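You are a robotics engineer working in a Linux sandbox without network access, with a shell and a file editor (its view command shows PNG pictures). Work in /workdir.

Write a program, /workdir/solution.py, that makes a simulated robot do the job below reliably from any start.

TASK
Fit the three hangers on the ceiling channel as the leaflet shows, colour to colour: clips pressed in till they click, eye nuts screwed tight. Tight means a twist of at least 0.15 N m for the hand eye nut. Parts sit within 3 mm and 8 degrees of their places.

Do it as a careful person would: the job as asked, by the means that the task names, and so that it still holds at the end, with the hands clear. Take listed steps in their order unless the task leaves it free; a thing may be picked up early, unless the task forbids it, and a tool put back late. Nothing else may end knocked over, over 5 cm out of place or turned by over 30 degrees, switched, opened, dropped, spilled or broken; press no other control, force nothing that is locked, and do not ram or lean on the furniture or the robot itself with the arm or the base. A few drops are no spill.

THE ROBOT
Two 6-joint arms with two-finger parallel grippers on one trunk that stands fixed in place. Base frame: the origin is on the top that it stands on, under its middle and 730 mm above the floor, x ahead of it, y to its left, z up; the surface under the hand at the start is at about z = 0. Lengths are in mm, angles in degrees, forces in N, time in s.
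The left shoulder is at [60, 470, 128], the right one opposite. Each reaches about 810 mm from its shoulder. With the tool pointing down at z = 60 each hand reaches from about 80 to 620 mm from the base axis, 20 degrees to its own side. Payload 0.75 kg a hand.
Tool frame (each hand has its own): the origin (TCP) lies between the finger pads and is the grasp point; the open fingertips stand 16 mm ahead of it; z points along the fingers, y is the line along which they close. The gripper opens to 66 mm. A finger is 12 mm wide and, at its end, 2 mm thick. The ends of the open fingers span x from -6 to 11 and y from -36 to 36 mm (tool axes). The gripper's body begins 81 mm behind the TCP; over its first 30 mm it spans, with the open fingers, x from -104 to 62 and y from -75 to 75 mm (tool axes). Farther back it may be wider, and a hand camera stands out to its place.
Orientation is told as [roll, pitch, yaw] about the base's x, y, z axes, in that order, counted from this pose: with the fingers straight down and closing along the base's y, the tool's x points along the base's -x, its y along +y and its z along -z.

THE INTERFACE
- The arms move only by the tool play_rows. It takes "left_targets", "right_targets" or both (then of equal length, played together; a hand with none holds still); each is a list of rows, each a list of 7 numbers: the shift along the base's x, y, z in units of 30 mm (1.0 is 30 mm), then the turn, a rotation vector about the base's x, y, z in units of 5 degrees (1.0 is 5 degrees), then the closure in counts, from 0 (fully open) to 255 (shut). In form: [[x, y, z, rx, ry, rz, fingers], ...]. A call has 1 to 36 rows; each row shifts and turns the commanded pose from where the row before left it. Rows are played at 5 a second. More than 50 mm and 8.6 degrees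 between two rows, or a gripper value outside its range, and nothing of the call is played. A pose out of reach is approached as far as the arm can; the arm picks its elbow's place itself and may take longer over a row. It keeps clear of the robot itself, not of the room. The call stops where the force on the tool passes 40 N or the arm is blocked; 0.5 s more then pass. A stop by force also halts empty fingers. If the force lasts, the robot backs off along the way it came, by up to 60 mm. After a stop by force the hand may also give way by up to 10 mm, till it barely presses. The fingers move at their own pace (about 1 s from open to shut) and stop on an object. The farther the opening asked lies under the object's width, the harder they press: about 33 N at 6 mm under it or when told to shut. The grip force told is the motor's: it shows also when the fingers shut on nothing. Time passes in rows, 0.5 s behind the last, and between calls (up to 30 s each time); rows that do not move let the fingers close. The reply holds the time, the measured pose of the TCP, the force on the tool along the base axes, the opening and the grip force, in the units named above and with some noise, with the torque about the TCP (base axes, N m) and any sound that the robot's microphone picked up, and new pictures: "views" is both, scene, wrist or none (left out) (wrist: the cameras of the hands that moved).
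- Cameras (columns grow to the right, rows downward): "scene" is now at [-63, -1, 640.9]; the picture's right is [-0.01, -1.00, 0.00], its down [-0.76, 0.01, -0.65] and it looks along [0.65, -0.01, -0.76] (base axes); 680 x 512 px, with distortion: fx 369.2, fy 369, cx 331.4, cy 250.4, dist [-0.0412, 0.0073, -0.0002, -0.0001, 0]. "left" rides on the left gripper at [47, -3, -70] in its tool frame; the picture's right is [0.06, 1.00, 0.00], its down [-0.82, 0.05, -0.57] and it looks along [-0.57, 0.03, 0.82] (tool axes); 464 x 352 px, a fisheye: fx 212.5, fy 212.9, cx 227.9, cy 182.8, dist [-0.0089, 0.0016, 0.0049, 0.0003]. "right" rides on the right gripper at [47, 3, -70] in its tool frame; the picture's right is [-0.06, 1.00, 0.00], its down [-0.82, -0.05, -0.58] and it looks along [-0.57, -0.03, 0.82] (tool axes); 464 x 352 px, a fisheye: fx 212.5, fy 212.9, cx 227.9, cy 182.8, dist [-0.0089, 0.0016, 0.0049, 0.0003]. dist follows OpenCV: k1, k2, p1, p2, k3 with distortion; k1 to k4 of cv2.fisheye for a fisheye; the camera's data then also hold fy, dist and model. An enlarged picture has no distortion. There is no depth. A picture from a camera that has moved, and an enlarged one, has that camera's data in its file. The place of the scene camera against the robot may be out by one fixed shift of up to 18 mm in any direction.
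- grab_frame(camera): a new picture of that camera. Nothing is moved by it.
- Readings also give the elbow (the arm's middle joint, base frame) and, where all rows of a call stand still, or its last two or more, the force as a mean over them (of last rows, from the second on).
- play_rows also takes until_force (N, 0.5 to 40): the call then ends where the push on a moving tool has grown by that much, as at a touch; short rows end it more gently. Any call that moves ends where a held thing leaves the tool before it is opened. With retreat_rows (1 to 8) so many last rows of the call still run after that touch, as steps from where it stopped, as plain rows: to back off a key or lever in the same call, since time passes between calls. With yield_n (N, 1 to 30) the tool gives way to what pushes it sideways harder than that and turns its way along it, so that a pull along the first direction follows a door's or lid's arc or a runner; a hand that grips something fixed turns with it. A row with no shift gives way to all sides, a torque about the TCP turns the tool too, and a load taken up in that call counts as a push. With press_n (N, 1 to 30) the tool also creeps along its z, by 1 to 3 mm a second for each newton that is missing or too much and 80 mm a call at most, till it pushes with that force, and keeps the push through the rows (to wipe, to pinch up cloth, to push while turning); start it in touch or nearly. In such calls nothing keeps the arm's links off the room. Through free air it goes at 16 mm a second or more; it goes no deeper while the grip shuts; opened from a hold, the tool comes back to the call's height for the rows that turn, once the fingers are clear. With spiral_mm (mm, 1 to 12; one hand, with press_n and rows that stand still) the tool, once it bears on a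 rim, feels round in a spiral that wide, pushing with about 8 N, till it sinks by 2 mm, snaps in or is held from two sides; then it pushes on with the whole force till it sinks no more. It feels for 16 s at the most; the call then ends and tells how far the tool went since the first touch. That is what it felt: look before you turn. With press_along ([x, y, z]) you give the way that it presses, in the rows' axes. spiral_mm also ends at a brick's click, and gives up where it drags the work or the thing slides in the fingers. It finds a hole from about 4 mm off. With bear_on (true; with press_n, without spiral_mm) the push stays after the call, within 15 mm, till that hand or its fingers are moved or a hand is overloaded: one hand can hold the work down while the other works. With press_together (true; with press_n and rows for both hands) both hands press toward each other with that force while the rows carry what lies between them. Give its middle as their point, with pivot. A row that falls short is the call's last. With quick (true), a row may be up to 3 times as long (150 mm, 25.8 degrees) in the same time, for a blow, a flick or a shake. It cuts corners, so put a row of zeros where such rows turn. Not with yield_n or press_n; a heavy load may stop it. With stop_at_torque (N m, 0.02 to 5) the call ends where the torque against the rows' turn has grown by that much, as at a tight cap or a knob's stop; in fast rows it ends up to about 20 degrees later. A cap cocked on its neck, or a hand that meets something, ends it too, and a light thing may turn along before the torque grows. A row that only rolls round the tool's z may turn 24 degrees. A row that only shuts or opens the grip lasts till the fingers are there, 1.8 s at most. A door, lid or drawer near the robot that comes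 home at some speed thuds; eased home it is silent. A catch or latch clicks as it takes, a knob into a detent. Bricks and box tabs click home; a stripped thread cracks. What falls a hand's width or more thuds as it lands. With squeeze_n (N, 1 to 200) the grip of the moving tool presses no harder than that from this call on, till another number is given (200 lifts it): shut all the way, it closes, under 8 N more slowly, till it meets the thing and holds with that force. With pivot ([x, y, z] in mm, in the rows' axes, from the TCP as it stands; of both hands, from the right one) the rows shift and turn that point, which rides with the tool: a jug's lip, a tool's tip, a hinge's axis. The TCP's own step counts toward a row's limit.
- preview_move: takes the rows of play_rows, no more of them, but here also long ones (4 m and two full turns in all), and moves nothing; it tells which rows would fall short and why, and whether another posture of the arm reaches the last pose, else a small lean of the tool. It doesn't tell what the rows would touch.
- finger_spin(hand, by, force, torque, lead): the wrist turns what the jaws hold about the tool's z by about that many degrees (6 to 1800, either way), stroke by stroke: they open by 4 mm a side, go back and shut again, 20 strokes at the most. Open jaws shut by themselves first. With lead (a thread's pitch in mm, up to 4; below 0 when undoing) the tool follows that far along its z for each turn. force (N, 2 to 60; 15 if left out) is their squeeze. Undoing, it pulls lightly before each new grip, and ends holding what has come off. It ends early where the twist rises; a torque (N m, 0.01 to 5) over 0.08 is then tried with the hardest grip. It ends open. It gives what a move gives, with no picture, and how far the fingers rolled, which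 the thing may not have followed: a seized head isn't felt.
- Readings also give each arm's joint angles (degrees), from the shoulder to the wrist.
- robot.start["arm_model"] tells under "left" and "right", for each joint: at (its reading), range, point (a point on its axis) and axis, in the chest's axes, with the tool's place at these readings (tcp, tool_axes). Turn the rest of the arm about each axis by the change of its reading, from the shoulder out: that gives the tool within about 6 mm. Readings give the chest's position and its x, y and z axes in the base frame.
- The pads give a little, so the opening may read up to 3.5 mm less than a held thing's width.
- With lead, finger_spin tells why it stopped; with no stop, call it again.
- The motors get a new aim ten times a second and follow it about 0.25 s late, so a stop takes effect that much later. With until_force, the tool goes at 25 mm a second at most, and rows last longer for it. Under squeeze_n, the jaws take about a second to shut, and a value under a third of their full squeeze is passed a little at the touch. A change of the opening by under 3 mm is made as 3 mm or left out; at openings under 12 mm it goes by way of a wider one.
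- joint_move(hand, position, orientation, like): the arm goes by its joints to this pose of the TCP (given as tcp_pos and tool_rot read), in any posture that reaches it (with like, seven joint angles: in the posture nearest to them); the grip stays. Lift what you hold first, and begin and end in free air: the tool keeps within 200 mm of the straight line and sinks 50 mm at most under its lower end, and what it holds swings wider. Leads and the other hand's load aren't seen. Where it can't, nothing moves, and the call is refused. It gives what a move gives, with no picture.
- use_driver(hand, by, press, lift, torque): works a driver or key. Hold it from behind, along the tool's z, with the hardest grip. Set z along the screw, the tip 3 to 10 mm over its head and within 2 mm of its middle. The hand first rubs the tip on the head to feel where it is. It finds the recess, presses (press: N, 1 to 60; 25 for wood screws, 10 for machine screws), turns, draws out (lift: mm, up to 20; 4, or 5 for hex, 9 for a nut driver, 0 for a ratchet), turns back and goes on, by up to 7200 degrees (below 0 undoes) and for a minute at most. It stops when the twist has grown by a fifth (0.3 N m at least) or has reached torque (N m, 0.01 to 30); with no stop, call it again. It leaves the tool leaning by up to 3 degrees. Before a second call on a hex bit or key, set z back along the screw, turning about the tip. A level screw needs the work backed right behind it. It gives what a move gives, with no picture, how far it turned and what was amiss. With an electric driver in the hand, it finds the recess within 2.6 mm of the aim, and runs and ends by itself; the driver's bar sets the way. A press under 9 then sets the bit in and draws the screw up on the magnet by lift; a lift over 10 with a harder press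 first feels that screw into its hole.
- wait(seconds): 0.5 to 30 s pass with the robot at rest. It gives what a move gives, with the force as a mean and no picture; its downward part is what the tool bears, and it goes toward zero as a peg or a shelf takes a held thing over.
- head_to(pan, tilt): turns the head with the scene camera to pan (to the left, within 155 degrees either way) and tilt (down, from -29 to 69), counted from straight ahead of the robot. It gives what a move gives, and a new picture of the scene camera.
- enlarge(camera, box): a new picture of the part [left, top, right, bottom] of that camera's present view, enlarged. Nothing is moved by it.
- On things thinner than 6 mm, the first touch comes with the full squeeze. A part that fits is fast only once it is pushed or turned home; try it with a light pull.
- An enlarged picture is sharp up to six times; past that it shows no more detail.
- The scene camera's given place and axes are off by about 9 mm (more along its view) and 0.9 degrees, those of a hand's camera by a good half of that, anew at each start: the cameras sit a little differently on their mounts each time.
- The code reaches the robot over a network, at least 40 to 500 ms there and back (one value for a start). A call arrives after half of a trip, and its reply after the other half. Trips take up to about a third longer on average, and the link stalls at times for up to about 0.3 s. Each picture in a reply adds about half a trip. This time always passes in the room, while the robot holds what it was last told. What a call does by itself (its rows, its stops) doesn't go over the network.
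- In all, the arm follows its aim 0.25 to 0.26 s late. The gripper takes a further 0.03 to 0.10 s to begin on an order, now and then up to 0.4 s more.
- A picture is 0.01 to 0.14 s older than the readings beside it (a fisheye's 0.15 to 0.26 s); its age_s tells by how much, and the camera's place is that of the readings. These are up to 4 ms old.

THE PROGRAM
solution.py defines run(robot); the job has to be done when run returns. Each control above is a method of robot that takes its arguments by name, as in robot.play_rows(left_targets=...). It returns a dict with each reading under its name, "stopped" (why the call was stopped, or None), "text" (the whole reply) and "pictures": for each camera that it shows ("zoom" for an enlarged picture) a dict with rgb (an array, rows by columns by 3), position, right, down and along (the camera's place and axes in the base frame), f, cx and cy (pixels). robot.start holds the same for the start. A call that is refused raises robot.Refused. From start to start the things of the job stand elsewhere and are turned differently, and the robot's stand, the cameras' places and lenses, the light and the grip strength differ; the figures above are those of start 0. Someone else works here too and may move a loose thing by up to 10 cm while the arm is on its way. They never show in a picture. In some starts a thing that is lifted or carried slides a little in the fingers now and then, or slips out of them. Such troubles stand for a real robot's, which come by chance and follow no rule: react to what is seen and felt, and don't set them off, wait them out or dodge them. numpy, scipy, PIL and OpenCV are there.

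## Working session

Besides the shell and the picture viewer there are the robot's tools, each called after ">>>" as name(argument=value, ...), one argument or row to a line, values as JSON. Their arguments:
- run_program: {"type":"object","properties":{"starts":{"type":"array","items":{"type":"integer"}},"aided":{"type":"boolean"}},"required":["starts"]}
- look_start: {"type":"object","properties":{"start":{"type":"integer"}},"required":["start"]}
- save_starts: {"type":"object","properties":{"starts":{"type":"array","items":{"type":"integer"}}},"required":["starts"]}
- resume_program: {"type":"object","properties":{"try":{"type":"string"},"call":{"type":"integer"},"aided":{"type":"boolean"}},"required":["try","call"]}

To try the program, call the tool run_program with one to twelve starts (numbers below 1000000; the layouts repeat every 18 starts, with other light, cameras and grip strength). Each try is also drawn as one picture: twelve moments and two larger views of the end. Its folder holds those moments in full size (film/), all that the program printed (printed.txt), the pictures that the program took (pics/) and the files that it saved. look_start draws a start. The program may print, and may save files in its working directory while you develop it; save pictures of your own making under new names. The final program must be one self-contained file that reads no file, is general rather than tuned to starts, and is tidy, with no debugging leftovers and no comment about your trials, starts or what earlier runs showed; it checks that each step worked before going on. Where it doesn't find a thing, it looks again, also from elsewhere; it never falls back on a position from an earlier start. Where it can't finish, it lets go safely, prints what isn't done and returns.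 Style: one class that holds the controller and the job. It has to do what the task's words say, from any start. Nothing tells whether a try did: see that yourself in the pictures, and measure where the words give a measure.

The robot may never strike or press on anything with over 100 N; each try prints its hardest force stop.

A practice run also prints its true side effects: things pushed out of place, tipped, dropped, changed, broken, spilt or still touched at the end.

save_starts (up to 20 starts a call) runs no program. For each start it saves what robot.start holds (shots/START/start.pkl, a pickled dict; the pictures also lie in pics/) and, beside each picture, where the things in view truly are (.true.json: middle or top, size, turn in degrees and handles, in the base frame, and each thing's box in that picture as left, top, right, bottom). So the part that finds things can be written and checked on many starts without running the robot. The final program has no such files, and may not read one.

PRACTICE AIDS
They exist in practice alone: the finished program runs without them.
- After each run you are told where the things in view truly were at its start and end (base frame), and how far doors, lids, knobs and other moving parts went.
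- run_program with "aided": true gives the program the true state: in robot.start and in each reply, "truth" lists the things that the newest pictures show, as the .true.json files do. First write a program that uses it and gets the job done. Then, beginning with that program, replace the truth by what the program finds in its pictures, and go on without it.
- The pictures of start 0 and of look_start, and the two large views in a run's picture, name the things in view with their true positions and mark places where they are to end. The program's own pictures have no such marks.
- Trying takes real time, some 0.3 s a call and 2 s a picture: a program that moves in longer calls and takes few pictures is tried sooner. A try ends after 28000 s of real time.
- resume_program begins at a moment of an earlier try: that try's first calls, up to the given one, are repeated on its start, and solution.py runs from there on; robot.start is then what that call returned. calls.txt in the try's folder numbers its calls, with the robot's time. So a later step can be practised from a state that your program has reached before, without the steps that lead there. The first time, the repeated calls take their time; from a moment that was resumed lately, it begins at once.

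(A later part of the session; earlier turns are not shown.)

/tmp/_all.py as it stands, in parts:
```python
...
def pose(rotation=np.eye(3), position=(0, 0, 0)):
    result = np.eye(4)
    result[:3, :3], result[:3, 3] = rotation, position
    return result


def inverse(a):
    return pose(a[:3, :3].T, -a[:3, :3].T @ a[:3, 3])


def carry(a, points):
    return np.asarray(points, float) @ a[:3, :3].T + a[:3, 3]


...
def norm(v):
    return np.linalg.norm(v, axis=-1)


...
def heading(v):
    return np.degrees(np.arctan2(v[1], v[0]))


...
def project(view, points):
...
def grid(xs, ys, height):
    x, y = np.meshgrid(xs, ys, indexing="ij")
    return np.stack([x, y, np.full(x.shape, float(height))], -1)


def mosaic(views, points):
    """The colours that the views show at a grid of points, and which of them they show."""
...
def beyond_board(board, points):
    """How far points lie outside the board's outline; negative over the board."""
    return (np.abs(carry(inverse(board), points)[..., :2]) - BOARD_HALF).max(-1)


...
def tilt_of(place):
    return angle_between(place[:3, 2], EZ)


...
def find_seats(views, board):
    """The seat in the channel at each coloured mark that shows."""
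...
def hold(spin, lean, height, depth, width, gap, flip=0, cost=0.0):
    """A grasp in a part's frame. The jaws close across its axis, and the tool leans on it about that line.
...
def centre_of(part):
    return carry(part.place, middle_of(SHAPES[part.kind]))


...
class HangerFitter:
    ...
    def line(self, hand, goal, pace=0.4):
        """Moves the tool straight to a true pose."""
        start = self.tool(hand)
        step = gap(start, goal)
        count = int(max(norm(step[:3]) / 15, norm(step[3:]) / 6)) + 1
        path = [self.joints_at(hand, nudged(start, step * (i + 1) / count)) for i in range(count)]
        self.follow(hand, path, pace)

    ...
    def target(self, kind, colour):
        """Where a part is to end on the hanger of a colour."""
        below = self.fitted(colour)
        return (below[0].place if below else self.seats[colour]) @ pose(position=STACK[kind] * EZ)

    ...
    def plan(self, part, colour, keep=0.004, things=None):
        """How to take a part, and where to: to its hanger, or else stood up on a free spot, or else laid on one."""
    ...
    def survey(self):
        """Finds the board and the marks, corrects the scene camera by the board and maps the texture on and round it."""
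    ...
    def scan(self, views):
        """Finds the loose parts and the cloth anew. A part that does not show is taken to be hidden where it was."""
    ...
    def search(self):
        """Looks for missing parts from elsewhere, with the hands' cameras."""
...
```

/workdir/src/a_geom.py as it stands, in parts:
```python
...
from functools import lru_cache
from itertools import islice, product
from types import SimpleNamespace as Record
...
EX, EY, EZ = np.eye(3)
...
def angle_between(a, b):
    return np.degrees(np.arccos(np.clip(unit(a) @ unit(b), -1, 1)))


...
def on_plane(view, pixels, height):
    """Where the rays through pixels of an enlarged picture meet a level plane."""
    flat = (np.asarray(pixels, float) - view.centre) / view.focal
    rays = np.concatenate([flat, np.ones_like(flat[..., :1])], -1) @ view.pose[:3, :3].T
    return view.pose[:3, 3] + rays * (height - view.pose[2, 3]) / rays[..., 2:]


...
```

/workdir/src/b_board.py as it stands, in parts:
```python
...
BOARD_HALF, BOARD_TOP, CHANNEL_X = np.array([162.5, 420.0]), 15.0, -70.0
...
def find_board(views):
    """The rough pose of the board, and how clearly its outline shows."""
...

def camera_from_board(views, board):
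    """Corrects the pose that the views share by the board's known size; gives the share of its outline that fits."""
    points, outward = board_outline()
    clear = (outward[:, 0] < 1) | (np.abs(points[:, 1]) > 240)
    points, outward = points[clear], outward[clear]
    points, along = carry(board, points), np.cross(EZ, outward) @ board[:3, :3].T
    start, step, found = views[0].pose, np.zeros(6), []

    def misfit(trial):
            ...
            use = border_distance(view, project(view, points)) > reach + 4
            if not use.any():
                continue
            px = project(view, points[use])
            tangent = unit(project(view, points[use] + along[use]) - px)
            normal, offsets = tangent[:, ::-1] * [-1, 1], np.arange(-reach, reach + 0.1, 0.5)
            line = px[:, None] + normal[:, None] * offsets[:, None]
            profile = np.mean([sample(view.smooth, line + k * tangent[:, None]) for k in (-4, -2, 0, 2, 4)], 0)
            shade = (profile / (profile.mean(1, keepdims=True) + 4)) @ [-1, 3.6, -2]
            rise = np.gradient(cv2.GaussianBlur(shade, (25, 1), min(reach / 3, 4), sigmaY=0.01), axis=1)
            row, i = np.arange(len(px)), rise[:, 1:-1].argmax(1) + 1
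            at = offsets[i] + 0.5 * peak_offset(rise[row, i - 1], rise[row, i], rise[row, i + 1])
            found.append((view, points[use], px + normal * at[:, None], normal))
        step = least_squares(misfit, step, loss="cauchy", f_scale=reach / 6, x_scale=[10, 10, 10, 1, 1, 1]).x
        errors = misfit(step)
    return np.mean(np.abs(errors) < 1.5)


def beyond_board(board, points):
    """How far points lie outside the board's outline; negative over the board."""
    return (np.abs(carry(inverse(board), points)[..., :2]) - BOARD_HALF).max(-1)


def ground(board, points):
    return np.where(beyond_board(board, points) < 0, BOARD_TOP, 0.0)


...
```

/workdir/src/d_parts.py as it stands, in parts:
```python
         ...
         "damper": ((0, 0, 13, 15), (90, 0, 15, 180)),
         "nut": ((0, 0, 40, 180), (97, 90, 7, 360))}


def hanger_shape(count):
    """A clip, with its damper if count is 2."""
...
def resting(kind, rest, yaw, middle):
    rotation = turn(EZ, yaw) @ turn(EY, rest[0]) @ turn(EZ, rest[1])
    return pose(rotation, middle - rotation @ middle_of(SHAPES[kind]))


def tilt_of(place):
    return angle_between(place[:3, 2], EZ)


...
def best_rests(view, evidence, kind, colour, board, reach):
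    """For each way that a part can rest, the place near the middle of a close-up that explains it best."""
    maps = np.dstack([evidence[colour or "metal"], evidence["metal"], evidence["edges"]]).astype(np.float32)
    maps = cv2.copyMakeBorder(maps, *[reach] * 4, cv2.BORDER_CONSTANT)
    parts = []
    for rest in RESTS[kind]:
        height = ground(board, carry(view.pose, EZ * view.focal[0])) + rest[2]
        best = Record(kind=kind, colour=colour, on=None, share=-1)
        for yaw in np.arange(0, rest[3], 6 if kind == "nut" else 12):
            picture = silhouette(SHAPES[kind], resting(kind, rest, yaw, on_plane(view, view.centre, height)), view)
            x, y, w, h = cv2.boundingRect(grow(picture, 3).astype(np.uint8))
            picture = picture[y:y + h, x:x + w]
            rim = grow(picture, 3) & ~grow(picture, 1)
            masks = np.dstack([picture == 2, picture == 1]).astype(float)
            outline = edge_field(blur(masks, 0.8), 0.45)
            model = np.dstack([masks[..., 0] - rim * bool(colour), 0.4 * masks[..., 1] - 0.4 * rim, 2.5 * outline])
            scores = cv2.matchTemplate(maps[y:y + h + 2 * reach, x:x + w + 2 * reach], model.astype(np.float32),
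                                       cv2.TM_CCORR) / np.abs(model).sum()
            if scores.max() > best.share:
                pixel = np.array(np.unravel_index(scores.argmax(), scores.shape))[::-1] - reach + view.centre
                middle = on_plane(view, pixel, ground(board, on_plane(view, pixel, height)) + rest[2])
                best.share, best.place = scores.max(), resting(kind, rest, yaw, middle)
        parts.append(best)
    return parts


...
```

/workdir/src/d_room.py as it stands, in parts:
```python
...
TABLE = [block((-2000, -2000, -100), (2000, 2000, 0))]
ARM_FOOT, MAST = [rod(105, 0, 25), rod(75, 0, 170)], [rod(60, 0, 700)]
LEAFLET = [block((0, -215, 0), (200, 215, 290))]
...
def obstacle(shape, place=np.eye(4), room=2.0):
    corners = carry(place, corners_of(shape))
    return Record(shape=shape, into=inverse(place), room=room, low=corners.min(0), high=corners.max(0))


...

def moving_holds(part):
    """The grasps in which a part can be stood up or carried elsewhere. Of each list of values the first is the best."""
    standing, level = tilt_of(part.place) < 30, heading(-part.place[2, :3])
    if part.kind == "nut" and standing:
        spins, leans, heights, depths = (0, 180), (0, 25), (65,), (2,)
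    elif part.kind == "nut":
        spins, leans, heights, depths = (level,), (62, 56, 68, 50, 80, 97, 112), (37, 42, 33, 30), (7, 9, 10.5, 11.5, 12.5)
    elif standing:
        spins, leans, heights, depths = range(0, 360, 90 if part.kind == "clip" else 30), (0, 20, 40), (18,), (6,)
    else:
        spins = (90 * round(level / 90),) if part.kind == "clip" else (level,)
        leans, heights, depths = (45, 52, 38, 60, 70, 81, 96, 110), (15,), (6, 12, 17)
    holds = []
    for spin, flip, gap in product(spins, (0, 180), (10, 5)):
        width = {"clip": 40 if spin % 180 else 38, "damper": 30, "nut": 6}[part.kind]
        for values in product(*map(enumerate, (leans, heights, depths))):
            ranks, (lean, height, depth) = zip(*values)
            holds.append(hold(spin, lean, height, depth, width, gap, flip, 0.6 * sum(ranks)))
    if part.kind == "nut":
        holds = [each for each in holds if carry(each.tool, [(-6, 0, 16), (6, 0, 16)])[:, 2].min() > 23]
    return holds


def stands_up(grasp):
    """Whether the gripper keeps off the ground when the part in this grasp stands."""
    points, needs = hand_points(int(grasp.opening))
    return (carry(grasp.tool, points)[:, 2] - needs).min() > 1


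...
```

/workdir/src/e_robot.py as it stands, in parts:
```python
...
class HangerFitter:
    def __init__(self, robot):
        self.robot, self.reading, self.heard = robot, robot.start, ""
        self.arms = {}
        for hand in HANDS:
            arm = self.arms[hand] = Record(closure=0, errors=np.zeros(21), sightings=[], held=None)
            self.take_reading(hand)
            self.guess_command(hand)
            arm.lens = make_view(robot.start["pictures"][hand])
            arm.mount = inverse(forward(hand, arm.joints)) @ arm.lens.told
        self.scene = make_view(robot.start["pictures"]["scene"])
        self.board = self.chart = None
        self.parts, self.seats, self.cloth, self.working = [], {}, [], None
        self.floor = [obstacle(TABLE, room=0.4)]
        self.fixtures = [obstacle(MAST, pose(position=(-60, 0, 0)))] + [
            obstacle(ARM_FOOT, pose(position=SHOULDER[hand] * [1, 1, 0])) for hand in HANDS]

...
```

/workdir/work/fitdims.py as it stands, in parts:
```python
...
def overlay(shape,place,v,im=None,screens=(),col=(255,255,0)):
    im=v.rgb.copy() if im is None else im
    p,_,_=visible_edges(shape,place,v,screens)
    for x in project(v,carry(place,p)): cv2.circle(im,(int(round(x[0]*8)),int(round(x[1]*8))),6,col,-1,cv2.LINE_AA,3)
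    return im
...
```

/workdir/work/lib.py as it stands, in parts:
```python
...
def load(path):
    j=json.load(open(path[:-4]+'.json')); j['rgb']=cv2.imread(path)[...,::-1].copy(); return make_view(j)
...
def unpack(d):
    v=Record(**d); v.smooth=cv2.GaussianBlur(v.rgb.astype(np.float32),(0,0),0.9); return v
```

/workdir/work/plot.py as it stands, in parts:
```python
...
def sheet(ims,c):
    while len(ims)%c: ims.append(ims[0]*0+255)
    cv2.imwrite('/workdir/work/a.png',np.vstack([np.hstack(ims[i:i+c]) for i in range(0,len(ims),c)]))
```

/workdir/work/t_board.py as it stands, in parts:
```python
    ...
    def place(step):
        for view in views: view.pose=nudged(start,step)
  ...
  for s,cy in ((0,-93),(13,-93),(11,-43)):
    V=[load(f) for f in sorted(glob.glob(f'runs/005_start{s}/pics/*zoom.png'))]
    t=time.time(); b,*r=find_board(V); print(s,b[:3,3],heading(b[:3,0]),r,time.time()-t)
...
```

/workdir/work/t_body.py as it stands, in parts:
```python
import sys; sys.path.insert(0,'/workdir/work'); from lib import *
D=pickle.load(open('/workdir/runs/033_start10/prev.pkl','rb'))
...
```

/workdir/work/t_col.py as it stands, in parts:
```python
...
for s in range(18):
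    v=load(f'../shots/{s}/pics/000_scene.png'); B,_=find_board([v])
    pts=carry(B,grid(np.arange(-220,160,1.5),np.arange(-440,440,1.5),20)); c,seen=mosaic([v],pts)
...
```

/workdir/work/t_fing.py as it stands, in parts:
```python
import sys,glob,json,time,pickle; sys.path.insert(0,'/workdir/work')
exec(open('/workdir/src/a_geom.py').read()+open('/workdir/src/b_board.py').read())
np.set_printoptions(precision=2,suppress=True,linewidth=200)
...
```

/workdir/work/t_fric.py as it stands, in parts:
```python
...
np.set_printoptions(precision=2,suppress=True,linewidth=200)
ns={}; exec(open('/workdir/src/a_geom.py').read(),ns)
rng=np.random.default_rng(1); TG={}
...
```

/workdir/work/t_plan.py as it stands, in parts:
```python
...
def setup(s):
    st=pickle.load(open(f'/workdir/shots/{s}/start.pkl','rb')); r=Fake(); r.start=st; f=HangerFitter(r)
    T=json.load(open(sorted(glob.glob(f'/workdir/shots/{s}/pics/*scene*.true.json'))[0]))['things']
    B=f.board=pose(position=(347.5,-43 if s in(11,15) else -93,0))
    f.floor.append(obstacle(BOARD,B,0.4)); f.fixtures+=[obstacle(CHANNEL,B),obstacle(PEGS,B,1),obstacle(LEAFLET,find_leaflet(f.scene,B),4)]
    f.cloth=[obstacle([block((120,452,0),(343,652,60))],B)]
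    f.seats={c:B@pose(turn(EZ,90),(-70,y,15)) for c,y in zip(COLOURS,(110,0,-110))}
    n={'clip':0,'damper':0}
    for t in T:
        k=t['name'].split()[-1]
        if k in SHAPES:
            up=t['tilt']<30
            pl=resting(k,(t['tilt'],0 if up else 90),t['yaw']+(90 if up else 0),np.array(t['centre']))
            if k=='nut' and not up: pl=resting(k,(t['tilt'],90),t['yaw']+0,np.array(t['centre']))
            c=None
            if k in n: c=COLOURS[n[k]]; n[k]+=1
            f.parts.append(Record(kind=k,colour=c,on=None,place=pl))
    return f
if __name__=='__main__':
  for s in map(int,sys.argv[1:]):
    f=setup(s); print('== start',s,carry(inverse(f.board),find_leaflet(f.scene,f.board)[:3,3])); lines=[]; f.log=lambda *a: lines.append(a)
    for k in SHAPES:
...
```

```bash
cd /workdir; cat > work/t_survey.py <<'EOF'
import sys; sys.path.insert(0,'/workdir/work'); from fitdims import *
def setup(s,run='034'):
    d,v=pickle.load(open(f'/workdir/runs/{run}_start{s}/survey.pkl','rb')); f=HangerFitter.__new__(HangerFitter)
    st=pickle.load(open(f'/workdir/shots/{s}/start.pkl','rb')); r=Record(start=st); f=HangerFitter(r); fx=f.fixtures
    for k in ('board','seats','floor','scene'): setattr(f,k,d[k])
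    f.fixtures=fx+d['fixtures'][-3:]
    return f,[unpack(x) for x in v]
if __name__=='__main__':
  ims=[]
  for s in map(int,sys.argv[2:]):
    f,views=setup(s); t0=time.time(); f.scan(views); print('== start',s,'%.1f'%(time.time()-t0))
    T=[t for t in json.load(open(sorted(glob.glob(f'/workdir/shots/{s}/pics/*scene*.true.json'))[0]))['things'] if t['name'].split()[-1] in SHAPES]
    B=pose(position=(347.5,-43 if s in(11,15) else -93,0))
    for p in f.parts:
        c=carry(B@inverse(f.board),centre_of(p)); t=min(T,key=lambda t:norm(c-t['centre']))
        d=beyond_board(B,np.array(t['centre']))
        if d>-12 or norm(c-t['centre'])>4:
            print('  ',p.kind,'d=%d'%d,'err',(c-t['centre']).round(1),'tilt %d/%d fit %.2f'%(tilt_of(p.place),t['tilt'],p.fit))
            v=p.views[0]; im=overlay(SHAPES[p.kind],p.place,v); x,y=project(v,centre_of(p)).astype(int); im=cv2.copyMakeBorder(im,90,90,90,90,0)[y:y+180,x:x+180]
            im=cv2.resize(im,(300,300)); cv2.putText(im,str(s),(4,16),0,.55,(255,0,0),2); ims.append(im)
    if sys.argv[1]=='plan':
      lines=[]; f.log=lambda *a: lines.append(a)
      for k in SHAPES:
        for c in COLOURS:
            p=min([p for p in f.parts if p.kind==k and p.colour in (c,None) and not p.on],key=lambda p:-beyond_board(f.board,centre_of(p)))
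            t0=time.time(); out=[]
            for i in range(4):
                pl=f.plan(p,c)
                if pl is None: out.append('FAIL'); p.place=f.target(k,c); p.on=c; break
                a=lines[-1]; out.append(f"{a[4]}{a[5][0]}[{a[6]}]w{pl.hold.width}({a[9][0]:.0f},{a[9][1]:.0f})"); p.place=pl.goal
                if pl.final: p.on=c; break
            if k!='damper' or 'FAIL' in out: print('     ',k,c,' '.join(out),'%.1fs'%(time.time()-t0))
  while len(ims)%5: ims.append(0*ims[0])
  cv2.imwrite('/workdir/work/a.png',np.vstack([np.hstack(ims[i:i+5]) for i in range(0,len(ims),5)])[...,::-1])
EOF
python3 work/t_survey.py no 4 6 9 12 13 14 15 16
```

```text
== start 4 13.0
   clip d=23 err [-0.9 -0.6  0.1] tilt 80/81 fit 0.63
   nut d=6 err [ 3.4 -5.1 -9.1] tilt 110/111 fit 0.60
== start 6 15.4
   nut d=2 err [-2.9  0.8  4.9] tilt 93/111 fit 0.57
== start 9 15.0
   clip d=6 err [  9.    8.7 -13.9] tilt 82/83 fit 0.59
   nut d=0 err [-0.4 -2.5  4. ] tilt 96/103 fit 0.42
== start 12 13.0
   clip d=23 err [-0.2  0.2  0. ] tilt 1/0 fit 0.61
   nut d=5 err [  3.8  -3.6 -10. ] tilt 88/82 fit 0.54
== start 13 13.1
   clip d=-7 err [-0.3  0.3 -0. ] tilt 80/81 fit 0.65
   nut d=1 err [-2.3  0.5  4. ] tilt 94/103 fit 0.48
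   nut d=-4 err [-1.2 -1.2  4. ] tilt 93/90 fit 0.42
== start 14 13.1
   clip d=65 err [0.5 0.6 0. ] tilt 0/0 fit 0.63
   nut d=4 err [-2.4  0.9  6. ] tilt 97/83 fit 0.43
== start 15 15.4
   clip d=60 err [-0.9  0.2 -0. ] tilt 0/0 fit 0.63
   nut d=21 err [ 1.4 -0.7 -5. ] tilt 103/103 fit 0.62
== start 16 13.2
   damper d=-112 err [ -1.4 -10.6   0.1] tilt 0/0 fit 0.75
   damper d=-162 err [-1.9 -9.5  0. ] tilt 0/0 fit 0.73
   damper d=-86 err [-2.8 -9.1 -0. ] tilt 0/0 fit 0.67
   clip d=-19 err [ -1.2 -12.    0.1] tilt 80/81 fit 0.67
   clip d=-33 err [ -1.4 -10.5  -0. ] tilt 79/81 fit 0.64
   clip d=11 err [  8.9  -3.9 -11.9] tilt 85/87 fit 0.58
   nut d=-128 err [-2.5 -6.  -0. ] tilt 98/97 fit 0.56
   nut d=10 err [  3.7 -11.5 -10. ] tilt 93/83 fit 0.55
```

```bash
cd /workdir; cat > work/t_b16.py <<'EOF'
import sys; sys.path.insert(0,'/workdir/work'); from t_survey import *
ims=[]
for s in map(int,sys.argv[1:]):
    f,views=setup(s); print(s,f.board[:3,3],heading(f.board[:3,0]),gap(f.scene.told,f.scene.pose),[carry(inverse(f.board),x[:3,3]).round(1) for x in f.seats.values()])
    pts=carry(f.board,grid(np.arange(230,-230,-1),np.arange(500,-500,-1),15)); c,_=mosaic(views,pts); c=c.astype(np.uint8).copy()
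    cv2.rectangle(c,(80,68),(920,392),(255,255,0),1); ims.append(c)
cv2.imwrite('/workdir/work/a.png',np.vstack(ims)[...,::-1])
EOF
python3 work/t_b16.py 16 14; python3 - <<'EOF'
import json,glob
for f in sorted(glob.glob('/workdir/shots/16/pics/*.true.json')):
    print(f,[(t['name'],t['centre']) for t in json.load(open(f))['things'] if 'board' in t['name'] or 'channel' in t['name']])
EOF
```

```text
16 [330. -95.   0.] 0.0 [-11.48 -13.41  11.09   0.81   0.09  -0.32] [array([-70.,  99.,  15.]), array([-70., -10.,  15.]), array([ -70., -118.,   15.])]
14 [339. -98.   0.] 0.0 [ -6.91 -18.4    0.47   0.79  -0.2    0.68] [array([-70., 110.,  15.]), array([-70.,   0.,  15.]), array([ -70., -111.,   15.])]
/workdir/shots/16/pics/000_left.true.json []
/workdir/shots/16/pics/000_right.true.json []
/workdir/shots/16/pics/000_scene.true.json []
```

View /workdir/work/a.png

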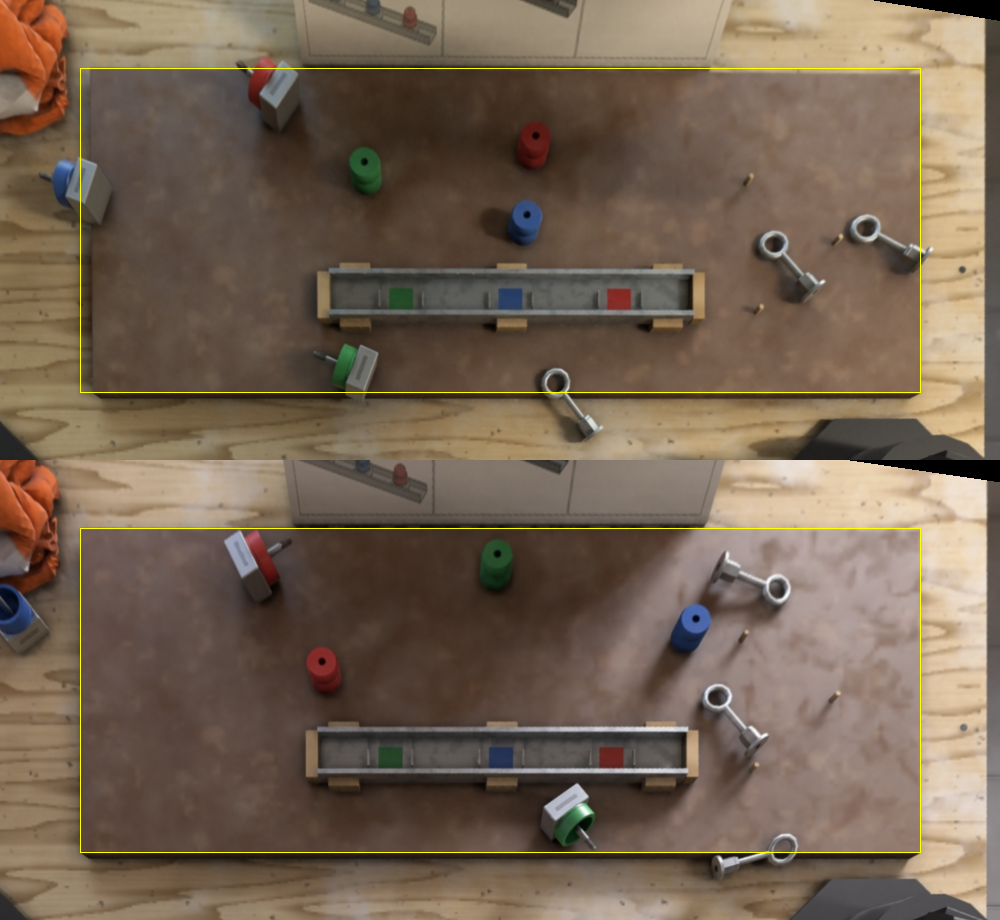

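```bash
cd /workdir; cat > work/t_prof.py <<'EOF'
import sys; sys.path.insert(0,'/workdir/work'); from t_survey import *
W,H=330,150; rows=[]
for s in map(int,sys.argv[1:]):
    f,views=setup(s); row=[]
    o=np.arange(-30,30,.25)
    for name,pts in (('left',grid(np.arange(-150,150,2),420+o,15)),('right',grid(np.arange(-150,150,2),-420-o,15)),('near',grid(-162.5-o,np.arange(-400,400,4),0).swapaxes(0,1)),('far',grid(162.5+o,np.r_[-400:-250:2,250:400:2],15).swapaxes(0,1))):
        c,seen=mosaic(views,carry(f.board,pts)); c=np.median(c,0); L=np.log(c+4)
        im=np.full((H,W,3),255,np.uint8); cv2.line(im,(W//2,0),(W//2,H),(0,0,0)); cv2.putText(im,f'{s} {name}',(4,14),0,.5,(0,0,0))
        for y,col in ((L[:,1],(0,0,0)),(L@[-1,2,-1]*2,(0,150,0)),(L@[0,1,-1]*2,(255,0,0)),(L@[-1,1,0]*4,(0,0,255))):
            y=y-y[:40].mean(); cv2.polylines(im,[np.c_[np.linspace(0,W,len(o)),H*0.72-y*90].astype(np.int32)],False,col)
        row.append(im)
    rows.append(np.hstack(row))
cv2.imwrite('/workdir/work/a.png',np.vstack(rows))
EOF
python3 work/t_prof.py 4 6 9 12 13 14 15 16
```

```text
(no output)
```

View /workdir/work/a.png

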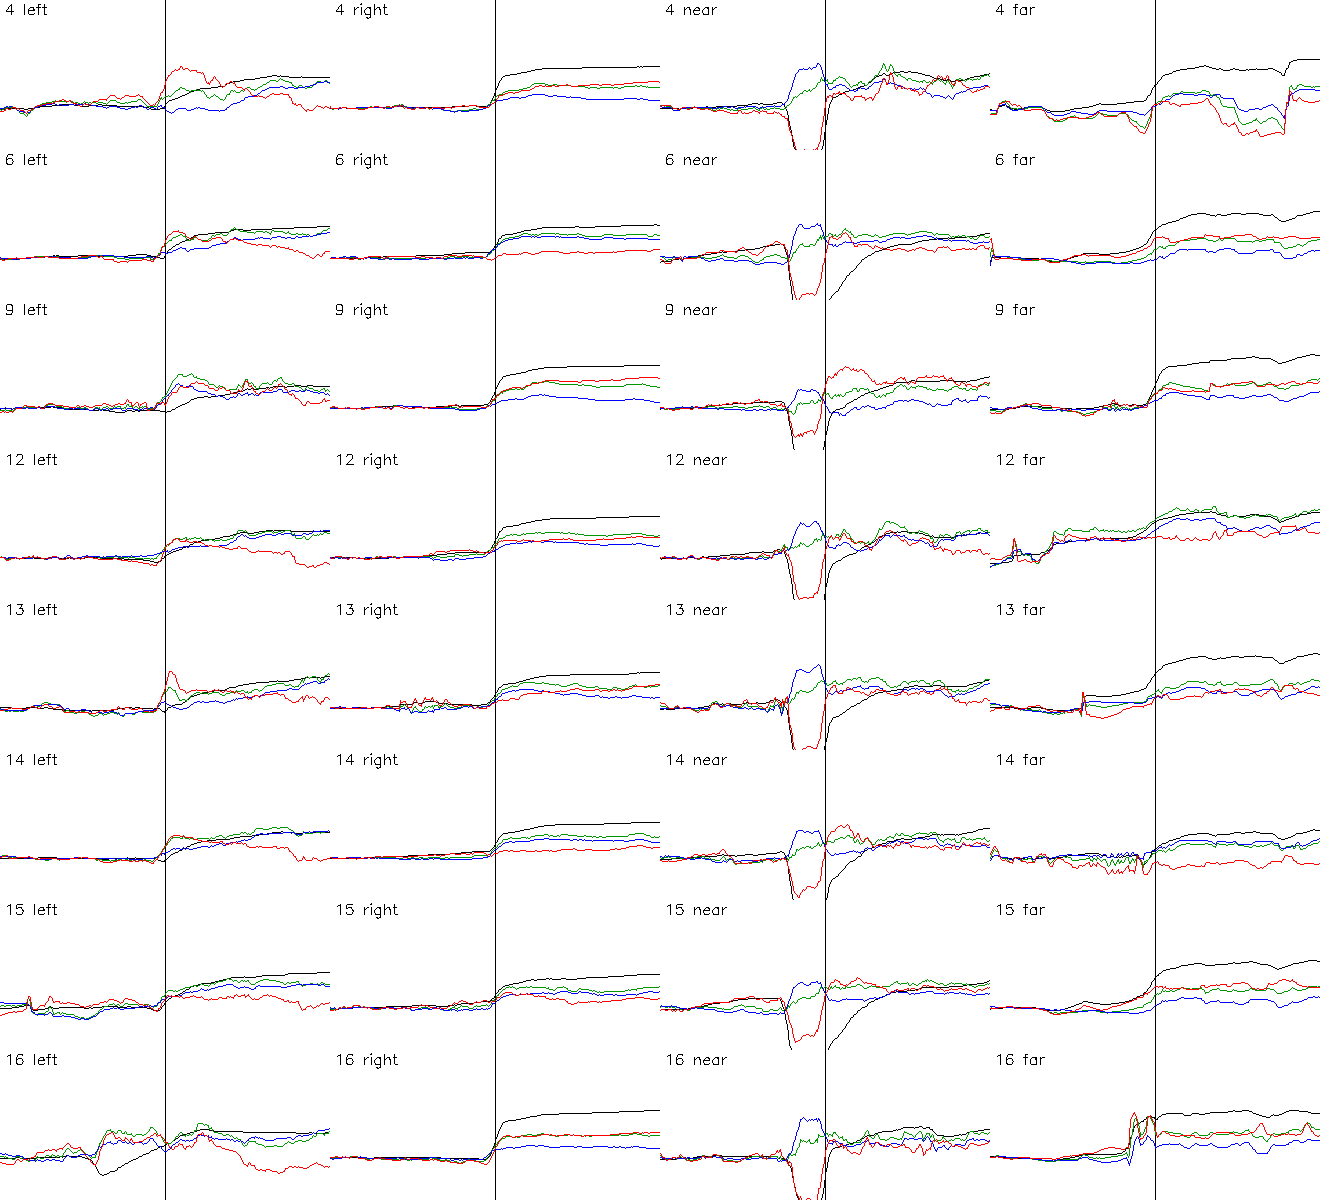

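```bash
cd /workdir; cat > work/t_metric.py <<'EOF'
import sys; sys.path.insert(0,'/workdir/work'); import lib; from t_survey import *
import inspect
src=open('/workdir/src/b_board.py').read(); a=src.index('def camera_from_board'); b=src.index('def beyond_board'); fn=src[a:b]
import re
cur=re.search(r'@ (\[[^\]]*\])\n\s+rise',fn).group(1)
data=[]
for s in (4,6,9,12,13,14,15,16):
    f,views=setup(s); data.append((s,f.board,f.scene.told,views))
for d in sorted(glob.glob('/workdir/runs/0[23][289]_start*')):
    s=int(d.split('start')[1])
    if s in [x[0] for x in data]: continue
    fs=sorted(glob.glob(d+'/pics/*.png'),key=lambda p:int(p.split('/')[-1].split('_')[0]))
    sc=[p for p in fs if p.endswith('scene.png')]
    if not sc: continue
    scene=load(sc[1] if len(sc)>1 and '/000' in sc[0] else sc[0]); z=[load(p) for p in fs if p.endswith('zoom.png')][:6]
    z=[v for v in z if norm(v.told[:3,3]-scene.told[:3,3])<1]
    if len(z)>=4: data.append((s,find_board([scene])[0],scene.told,z))
print([(x[0],len(x[3])) for x in data])
for m in sys.argv[1:]:
    g=dict(vars(lib)); exec(fn.replace(cur,m),g); out=[]
    for s,board,told,views in data:
        for v in views: v.pose=told
        share=g['camera_from_board'](views,board); y=[carry(inverse(board),x[:3,3])[1] for x in find_seats(views,board).values()]
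        out.append('%d:%.2f/%s'%(s,share,','.join('%d'%round(a) for a in np.array(y)-[110,0,-110]) if len(y)==3 else y))
    print(m,' '.join(out))
EOF
python3 work/t_metric.py "[-1,3.6,-2]" "[-2,3,-1]" "[-2,3.15,-1]" "[-2,3.3,-1]" "[-1.5,3.1,-1.5]"
```

```text
[(4, 6), (6, 6), (9, 6), (12, 6), (13, 6), (14, 6), (15, 6), (16, 6), (1, 6), (2, 6), (3, 6), (5, 6), (10, 6), (11, 6), (7, 6), (8, 6)]
[-1,3.6,-2] 4:0.95/0,-1,-1 6:1.00/0,0,-1 9:0.95/-1,-1,-1 12:0.96/0,0,-1 13:0.95/0,-1,-1 14:0.96/0,0,-1 15:0.94/0,0,0 16:0.82/-11,-10,-8 1:0.94/0,-1,-1 2:1.00/0,-1,-1 3:0.95/0,0,-1 5:0.96/0,-1,-1 10:0.98/0,-1,-1 11:0.75/-1,-2,-2 7:0.99/0,0,-1 8:0.99/0,0,-1
[-2,3,-1] 4:0.94/0,0,-1 6:1.00/0,0,-1 9:0.96/0,-1,-1 12:0.97/0,0,-1 13:0.97/0,0,-1 14:0.97/0,0,-1 15:0.95/0,0,0 16:0.93/0,0,-1 1:0.96/0,-1,-1 2:1.00/0,0,-1 3:0.97/0,0,-1 5:0.97/0,-1,-1 10:0.98/0,0,-1 11:0.92/0,0,0 7:1.00/0,0,-1 8:0.99/0,0,-1
[-2,3.15,-1] 4:0.95/0,0,-1 6:0.99/0,-1,-1 9:0.97/0,-1,-1 12:0.97/0,0,-1 13:0.96/0,0,-1 14:0.96/0,0,-1 15:0.96/0,0,0 16:0.92/-1,-1,-1 1:0.96/0,-1,-1 2:1.00/0,-1,-1 3:0.98/0,0,-1 5:0.97/0,-1,-1 10:0.99/0,0,-1 11:0.96/0,0,0 7:1.00/0,0,-1 8:0.99/0,0,0
[-2,3.3,-1] 4:0.95/0,0,-1 6:0.99/0,-1,-1 9:0.96/-1,-1,-1 12:0.95/0,0,-1 13:0.95/0,-1,-1 14:0.96/0,0,-1 15:0.96/0,0,0 16:0.91/-1,-1,-1 1:0.96/0,-1,-1 2:1.00/0,-1,-1 3:0.97/0,0,-1 5:0.96/0,-1,-1 10:0.99/0,0,-1 11:0.97/0,0,-1 7:0.99/0,0,-1 8:0.99/0,0,0
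[-1.5,3.1,-1.5] 4:0.82/0,0,-1 6:0.86/0,0,-1 9:0.96/0,-1,-1 12:0.91/0,0,-1 13:0.81/0,0,-1 14:0.96/0,0,0 15:0.91/0,0,0 16:0.82/0,0,-1 1:0.82/0,0,-1 2:0.98/0,0,-1 3:0.85/0,0,-1 5:0.83/0,0,-1 10:0.94/0,0,-1 11:0.79/0,0,0 7:0.97/0,0,-1 8:0.98/0,0,-1
```

```bash
cd /workdir; sed -i 's/@ \[-1, 3.6, -2\]/@ [-2, 3.15, -1]/' src/b_board.py; cat work/tw.sh; bash work/tw.sh 032 | cut -c1-420; grep -h "undo" runs/032_start2/log.txt runs/032_start5/log.txt | cut -c1-420
```

```text
for d in /workdir/runs/$1*; do echo $(basename $d); awk '$3=="twist"{if($4>=163 && $5<0.12){k++} else printf "%s:%s(%s) ", $4,$5,$6} $3=="STOPPED"&&/torque/{printf "n=%d STOP ",k} $3=="tight"||$3=="SETBACK"&&k{print "["$1"]",k; k=0}' $d/log.txt; done
032_start10
032_start11
n=7 STOP 35:-0.08(4.7) 40:0.11(4.7) 45:0.23(4.8) 51:0.38(4.9) 57:0.4(4.9) 63:0.38(4.9) 69:0.61(5.2) [623] 7
n=7 STOP 20:-0.34(5.1) 25:0.05(4.8) 31:0.19(4.9) 37:0.14(4.9) 43:0.15(4.9) 49:0.19(4.9) 55:0.26(4.9) 61:0.24(4.9) 67:0.19(4.8) 73:0.3(4.9) 79:0.21(4.8) 85:0.41(4.9) 91:0.59(5.3) [769] 7
n=7 STOP 22:-0.2(5.1) 26:0.28(5.3) 32:0.13(5.2) 38:0.34(5.3) 44:0.38(5.3) 50:0.33(5.5) 56:0.48(5.9) 62:0.42(5.9) 68:0.35(5.5) 74:0.6(6.0) [914] 7
032_start12
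n=7 STOP 54:-0.05(5.2) 58:0.27(5.6) 64:0.16(5.6) 70:0.38(6.0) 76:0.43(6.4) 82:0.44(6.8) [510] 7
n=7 STOP 42:-0.19(5.0) 46:0.26(5.2) 52:0.35(5.4) 58:0.38(5.4) 65:0.19(5.0) 71:0.21(5.0) 77:0.12(4.8) 83:0.28(5.0) 89:0.12(4.8) 95:0.18(4.8) 101:0.33(5.0) 107:0.42(5.4) 112:0.52(5.6) [633] 7
032_start2
n=7 STOP 18:-0.25(5.0) 22:0.21(5.0) 28:0.42(5.8) 33:0.55(7.0) [236] 7
n=7 STOP 19:-0.17(5.3) 23:0.37(5.5) 30:0.45(6.5) [476] 7
032_start5
n=7 STOP 23:0.0(5.2) 28:0.45(5.5) 33:0.56(6.7) [205] 7
n=7 STOP 18:-0.22(5.2) 23:0.34(5.2) 28:0.55(5.9) [438] 7
032_start7
n=7 STOP 34:-0.02(4.8) 39:0.26(5.1) 45:0.25(5.1) 52:0.12(4.8) 58:0.28(5.1) 64:0.17(4.8) 70:0.28(4.8) 75:0.5(5.1) 81:0.6(6.1) [565] 7
n=7 STOP 30:-0.07(5.4) 33:0.36(5.4) 40:0.41(5.8) 46:0.46(6.7) [680] 7
n=7 STOP 31:-0.05(5.1) 36:0.19(5.1) 42:0.07(5.1) 48:0.06(5.1) 54:0.23(5.1) 60:0.21(5.1) 66:0.39(5.4) 71:0.41(6.1) 77:0.45(6.4) 84:0.44(6.7) 90:0.48(7.0) [861] 7
032_start8
n=7 STOP 20:-0.27(5.2) 24:0.23(5.2) 30:0.44(5.6) 36:0.35(5.2) 42:0.2(5.2) 48:0.44(5.6) 54:0.42(5.2) 60:0.43(5.2) 67:0.32(5.2) 72:0.41(5.2) 79:0.41(5.6) 84:0.43(5.2) 91:0.3(5.2) 97:0.22(4.9) 103:0.25(4.9) 109:0.33(4.9) 114:0.52(5.2) [658] 7
n=7 STOP 56:-0.04(5.2) 61:0.13(5.2) 66:0.54(5.9) [802] 7
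n=7 STOP 31:-0.13(5.2) 35:0.21(5.2) 42:0.08(5.2) 48:0.21(5.2) 54:0.04(5.2) 60:0.37(5.6) 66:0.23(5.2) 72:0.31(5.2) 78:0.29(5.2) 83:0.51(5.6) [974] 7
032_start9
n=7 STOP 44:-0.06(4.7) 49:0.14(4.7) 55:0.22(4.7) 61:0.08(4.7) 67:0.23(4.7) 72:0.58(5.5) [530] 7
n=7 STOP 37:-0.04(5.1) 42:0.18(5.1) 47:0.41(5.5) 53:0.4(5.5) 60:0.39(5.5) 66:0.41(5.5) 72:0.41(5.5) 78:0.51(6.2) [646] 7
n=7 STOP 54:0.09(5.5) 58:0.42(5.9) 64:0.42(5.5) 70:0.45(5.9) 76:0.48(5.9) 82:0.48(6.2) 88:0.5(7.0) [804] 7
 276  545.5 undo -6:0.26 -12:0.06 -18:-0.20 -24:-0.22 -30:-0.16 -36:-0.09 -42:-0.06 -48:-0.06 -54:-0.08 -60:-0.05 -66:-0.07 -72:-0.04 -78:-0.06 -84:-0.05 -90:-0.06 -96:-0.07 -102:-0.04 -108:-0.09 -114:-0.08 -120:-0.07 -114:0.07 -108:0.07 -102:0.03 -96:0.07 -90:0.07 -84:0.05 -78:0.03 -72:0.07 -66:0.08 -60:0.09 -54:0.09 -48:0.06 -42:0.06 -36:0.08 -30:0.14 -24:0.18 -18:0.25 -12:0.20 -6:0.45 0:0.59 
 516  981.3 undo -6:0.23 -12:-0.22 -18:-0.24 -24:-0.21 -30:-0.13 -36:-0.11 -42:-0.05 -48:-0.09 -54:-0.09 -60:-0.06 -66:-0.05 -72:-0.08 -78:-0.04 -84:-0.07 -90:-0.07 -96:-0.05 -102:-0.05 -108:-0.04 -114:-0.02 -120:-0.04 -114:0.05 -108:0.11 -102:0.08 -96:0.05 -90:0.09 -84:0.06 -78:0.02 -72:0.08 -66:0.07 -60:0.07 -54:0.03 -48:0.03 -42:0.05 -36:0.07 -30:0.10 -24:0.16 -18:0.20 -12:0.23 -6:0.30 0:0.46 
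 245  460.4 undo -6:0.26 -12:-0.07 -18:-0.23 -24:-0.24 -30:-0.15 -36:-0.14 -42:-0.07 -48:-0.01 -54:-0.09 -60:-0.08 -66:-0.06 -72:-0.04 -78:-0.05 -84:-0.08 -90:-0.02 -96:-0.06 -102:-0.06 -108:-0.08 -114:-0.07 -120:-0.09 -114:0.05 -108:0.02 -102:0.04 -96:0.05 -90:0.06 -84:0.04 -78:0.09 -72:0.05 -66:0.06 -60:0.05 -54:0.05 -48:0.06 -42:0.09 -36:0.10 -30:0.12 -24:0.18 -18:0.22 -12:0.25 -6:0.41 0:0.59 
 478  901.4 undo -6:0.21 -12:-0.20 -18:-0.24 -24:-0.18 -30:-0.15 -36:-0.10 -42:-0.08 -48:-0.06 -54:-0.08 -60:-0.08 -66:-0.06 -72:-0.04 -78:-0.06 -84:-0.09 -90:-0.03 -96:-0.02 -102:-0.04 -108:-0.11 -114:-0.08 -120:-0.09 -114:0.08 -108:0.06 -102:0.04 -96:0.07 -90:0.07 -84:0.07 -78:0.05 -72:0.05 -66:0.04 -60:0.08 -54:0.07 -48:0.04 -42:0.02 -36:0.05 -30:0.12 -24:0.15 -18:0.19 -12:0.21 -6:0.33 0:0.50 
```

```bash
cd /workdir; python3 - <<'EOF'
import re
def sub(path,a,b,n=1):
    s=open(path).read(); assert s.count(a)>=1,(path,a); assert n!=1 or s.count(a)==1,(path,a,s.count(a)); open(path,'w').write(s.replace(a,b))
B,P,R,E='src/b_board.py','src/d_parts.py','src/d_room.py','src/e_robot.py'
sub(B,'''def ground(board, points):
    return np.where(beyond_board(board, points) < 0, BOARD_TOP, 0.0)''','''def ground(board, points, overhang=0.0):
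    return np.where(beyond_board(board, points) < overhang, BOARD_TOP, 0.0)''')
sub(P,'''def tilt_of(place):''','''def bedded(place, board, eye):
    """The place of a lying nut that looks the same from an eye but rests on what is under it, such as the board's edge."""
    ends, along, slopes = carry(place, [0 * EZ, 80 * EZ]), np.arange(81.0), np.arange(-0.45, 0.2, 0.01)
    for _ in range(4):
        least = ground(board, np.linspace(*ends, len(along))) + np.interp(along, (3, 4, 21, 22), (12, 7, 7, 3))
        feet = (least - np.outer(slopes, along)).max(1)
        best = (feet + NUT_BALANCE * slopes).argmin()
        heights = feet[best] + slopes[best] * along[[0, -1]]
        ends = eye + (ends - eye) * ((heights - eye[2]) / (ends[:, 2] - eye[2]))[:, None]
    return resting("nut", (angle_between(ends[1] - ends[0], EZ), 90), heading(ends[1] - ends[0]), ends.mean(0))


def tilt_of(place):''')
sub(P,'''         "nut": ((0, 0, 40, 180), (97, 90, 7, 360))}
''','''         "nut": ((0, 0, 40, 180), (97, 90, 7, 360))}
NUT_BALANCE = 29.0  # the height of the nut's centre of mass
OVERHANG = 10.0  # a part whose middle is no farther beyond the board's edge lies on the board
''')
sub(P,"height = ground(board, carry(view.pose, EZ * view.focal[0])) + rest[2]","height = ground(board, carry(view.pose, EZ * view.focal[0]), OVERHANG) + rest[2]")
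sub(P,"ground(board, on_plane(view, pixel, height)) + rest[2])","ground(board, on_plane(view, pixel, BOARD_TOP + rest[2]), OVERHANG) + rest[2])")
sub(P,'''        parts.append(best)
    return parts
''','''        if kind == "nut" and rest[0]:
            best.place = bedded(best.place, board, view.pose[:3, 3])
        parts.append(best)
    return parts
''')
sub(R,'''ARM_FOOT, MAST = [rod(105, 0, 25), rod(75, 0, 170)], [rod(60, 0, 700)]''','''ARM_FOOT, MAST, CHEST = [rod(105, 0, 25), rod(75, 0, 170)], [rod(60, 0, 700)], [rod(38, 80, 180)]''')
sub(E,'''self.fixtures = [obstacle(MAST, pose(position=(-60, 0, 0)))] + [''','''self.fixtures = [obstacle(CHEST), obstacle(MAST, pose(position=(-60, 0, 0)))] + [''')
s=open(R).read(); a=s.index('def moving_holds'); b=s.index('def stands_up')
s=s[:a]+'''def moving_holds(part):
    """The grasps in which a part can be stood up or carried elsewhere. Of each list of values the first is the best."""
    def holds(spins, widths, *values, cost=0.0):
        return [hold(spin, lean, height, depth, width, gap, flip, cost + 0.6 * (i + j + k))
                for (spin, width), flip, gap in product(zip(spins, cycle(widths)), (0, 180), (10, 5))
                for (i, lean), (j, height), (k, depth) in product(*map(enumerate, values))]

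    def above(grasps, least):
        return [each for each in grasps if carry(each.tool, [(-6, 0, 16), (6, 0, 16)])[:, 2].min() > least]

    standing, level = tilt_of(part.place) < 30, heading(-part.place[2, :3])
    if part.kind == "nut" and standing:
        return holds((0, 180), (6,), (0, 25), (65,), (2,))
    if part.kind == "nut":
        shank = holds((level,), (6,), (62, 56, 68, 50, 80, 97, 112), (37, 42, 33, 30), (7, 9, 10.5, 11.5, 12.5))
        hexagon = holds((level,), (14,), (62, 56, 68, 50, 80, 97), (16, 14), (9, 11), cost=3)
        return above(shank, 23) + above(hexagon, 5)
    if standing:
        spins, widths = (range(0, 360, 90), (38, 40)) if part.kind == "clip" else (range(0, 360, 30), (30,))
        return holds(spins, widths, (0, 20, 40), (18,), (6,))
    spin = 90 * round(level / 90) if part.kind == "clip" else level
    width = 30 if part.kind == "damper" else 40 if spin % 180 else 38
    return holds((spin,), (width,), (45, 52, 38, 60, 70, 81, 96, 110), (15,), (6, 12, 17))


'''+s[b:]
open(R,'w').write(s)
sub('src/a_geom.py','from itertools import islice, product','from itertools import cycle, islice, product')
EOF
python3 work/t_survey.py plan 4 6 9 12 13 14 15
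```

```text
== start 4 12.4
   clip d=23 err [-0.9 -0.6  0.1] tilt 80/81 fit 0.63
   nut d=6 err [-0.1 -1.2 -0.2] tilt 115/111 fit 0.58
      clip green 1l[1.7 3.2]w40(213,135) 0l[0.9 0.9]w40(269,0) 0.2s
      clip blue 1l[1.2 6.2]w40(409,-110) 0r[0.9 0.7]w40(269,-111) 0.2s
      clip red 1l[1.2 4.4]w40(381,-110) 0r[0.8 0.7]w40(269,-221) 0.2s
      nut green 2r[4.6 5.7]w6(165,-182) 1r[4.1 6.5]w6(101,-145) 0r[0.7 3.4]w6(269,0) 1.1s
      nut blue 2r[4.1 6.1]w6(319,-236) 1r[2.9 4.9]w6(353,-145) 0r[0.5 3.2]w6(269,-111) 2.6s
      nut red 1r[1.5 3.2]w6(325,-355) 0r[0.4 3.1]w6(269,-221) 0.2s
== start 6 15.7
   nut d=2 err [-0.3 -0.4 -0.2] tilt 114/111 fit 0.65
      clip green 1l[0.8 2.8]w40(197,200) 0l[1.1 0.5]w40(257,31) 0.2s
      clip blue 1l[3.3 4.7]w40(343,-42) 0r[0.6 0.8]w40(260,-79) 0.2s
      clip red 1l[0.7 4.4]w40(343,-42) 0r[0.6 0.7]w40(263,-190) 0.2s
      nut green 2r[4.6 6.5]w14(150,-61) 1r[3.2 5.4]w6(122,-152) 0r[0.7 3.5]w6(257,31) 5.9s
      nut blue 1r[1.7 4.5]w6(377,-251) 0r[0.4 3.2]w6(260,-79) 0.3s
      nut red 1r[1.1 3.1]w6(322,-322) 0r[0.4 3.1]w6(263,-190) 0.2s
== start 9 15.8
   clip d=6 err [-0.7 -0.2  1. ] tilt 82/83 fit 0.68
   nut d=0 err [-0.6 -0.7 -0.2] tilt 105/103 fit 0.41
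      clip green 1l[2.1 3.7]w40(219,159) 0l[0.7 0.8]w40(275,23) 0.2s
      clip blue 1l[1.1 6.1]w40(107,-16) 1r[1.3 2.5]w40(135,-51) 0r[0.7 0.8]w40(275,-87) 0.5s
      clip red 1l[1.9 4.7]w40(135,-86) 0r[0.8 0.8]w40(275,-197) 0.2s
      nut green 1r[2.1 5.5]w6(359,-156) 0r[0.5 3.5]w6(275,23) 0.3s
      nut blue 2r[3.9 6.4]w6(326,-213) 1r[2.8 5.0]w6(359,-121) 0r[0.5 3.2]w6(275,-87) 1.5s
      nut red 1r[1.8 3.4]w6(331,-331) 0r[0.5 3.2]w6(275,-197) 0.2s
== start 12 13.0
   clip d=23 err [-0.2  0.2  0. ] tilt 1/0 fit 0.61
   nut d=5 err [-1.5 -0.7  0.1] tilt 83/82 fit 0.60
      clip green 0r[1.0 0.9]w40(266,-3) 0.0s
      clip blue 1l[3.6 6.4]w40(98,-43) 1r[1.6 2.5]w38(126,-78) 0r[1.0 0.7]w40(266,-113) 0.5s
      clip red 1l[0.6 4.8]w40(126,-113) 0r[0.7 0.7]w40(266,-224) 0.2s
      nut green 1r[4.6 6.5]w6(126,-183) 0r[0.7 3.5]w6(266,-3) 0.3s
      nut blue 1r[1.6 5.1]w6(406,-428) 0r[0.4 3.2]w6(266,-113) 0.2s
      nut red 1r[2.0 3.8]w6(378,-288) 0r[0.4 3.1]w6(266,-224) 0.2s
== start 13 13.4
   clip d=-7 err [-0.3  0.3 -0. ] tilt 80/81 fit 0.65
   nut d=1 err [-0.4 -0.5 -0.3] tilt 102/103 fit 0.47
   nut d=-4 err [ 1.6 -5.4 -0.3] tilt 80/90 fit 0.40
      clip green 1l[1.2 3.2]w40(213,159) 0l[0.8 0.8]w40(269,24) 0.2s
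      clip blue 1l[0.9 6.2]w40(101,-16) 1l[1.5 2.8]w38(129,-16) 0r[1.0 0.6]w40(269,-87) 0.4s
      clip red 1l[1.0 5.1]w40(129,-16) 0r[1.0 0.5]w40(269,-197) 0.2s
      nut green 1r[4.1 7.5]w6(325,-331) 0r[0.4 3.4]w6(269,24) 0.3s
      nut blue 1r[7.2 6.3]w6(129,-156) 0r[0.7 3.2]w6(269,-87) 0.3s
      nut red 1r[1.8 3.6]w6(437,-366) 0r[0.6 3.2]w6(269,-197) 0.3s
== start 14 14.0
   clip d=65 err [0.5 0.6 0. ] tilt 0/0 fit 0.63
   nut d=4 err [-0.4  0.2 -0. ] tilt 83/83 fit 0.54
      clip green 1r[2.1 3.1]w40(129,-98) 0r[0.7 0.8]w40(269,12) 0.2s
      clip blue FAIL 0.4s
      clip red 2l[3.6 7.6]w40(130,-34) 1r[5.9 4.8]w40(129,-98) 0r[0.7 0.6]w40(269,-209) 0.6s
      nut green FAIL 0.8s
      nut blue 1r[2.1 4.4]w6(409,-238) 0r[0.4 3.3]w6(269,-98) 0.3s
      nut red 1r[1.6 4.0]w6(381,-273) 0r[0.5 3.2]w6(269,-209) 0.3s
== start 15 16.8
   clip d=60 err [-0.9  0.2 -0. ] tilt 0/0 fit 0.63
   nut d=21 err [ 1.1 -0.5 -4.2] tilt 103/103 fit 0.62
      clip green 0l[0.8 0.7]w40(293,63) 0.0s
      clip blue 1l[0.7 3.6]w40(349,303) 0l[0.6 1.7]w40(293,-47) 0.2s
      clip red 1l[4.2 5.3]w40(405,-82) 0r[0.8 0.7]w40(293,-158) 0.2s
      nut green 2r[6.0 8.1]w6(165,25) 1r[6.2 5.7]w6(125,-47) 0l[0.9 3.2]w6(293,63) 0.8s
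      nut blue 1r[1.8 4.5]w6(349,-292) 0r[0.7 3.4]w6(293,-47) 0.2sTraceback (most recent call last):
  File "/workdir/work/t_survey.py", line 25, in <module>
    p=min([p for p in f.parts if p.kind==k and p.colour in (c,None) and not p.on],key=lambda p:-beyond_board(f.board,centre_of(p)))
ValueError: min() iterable argument is empty
```

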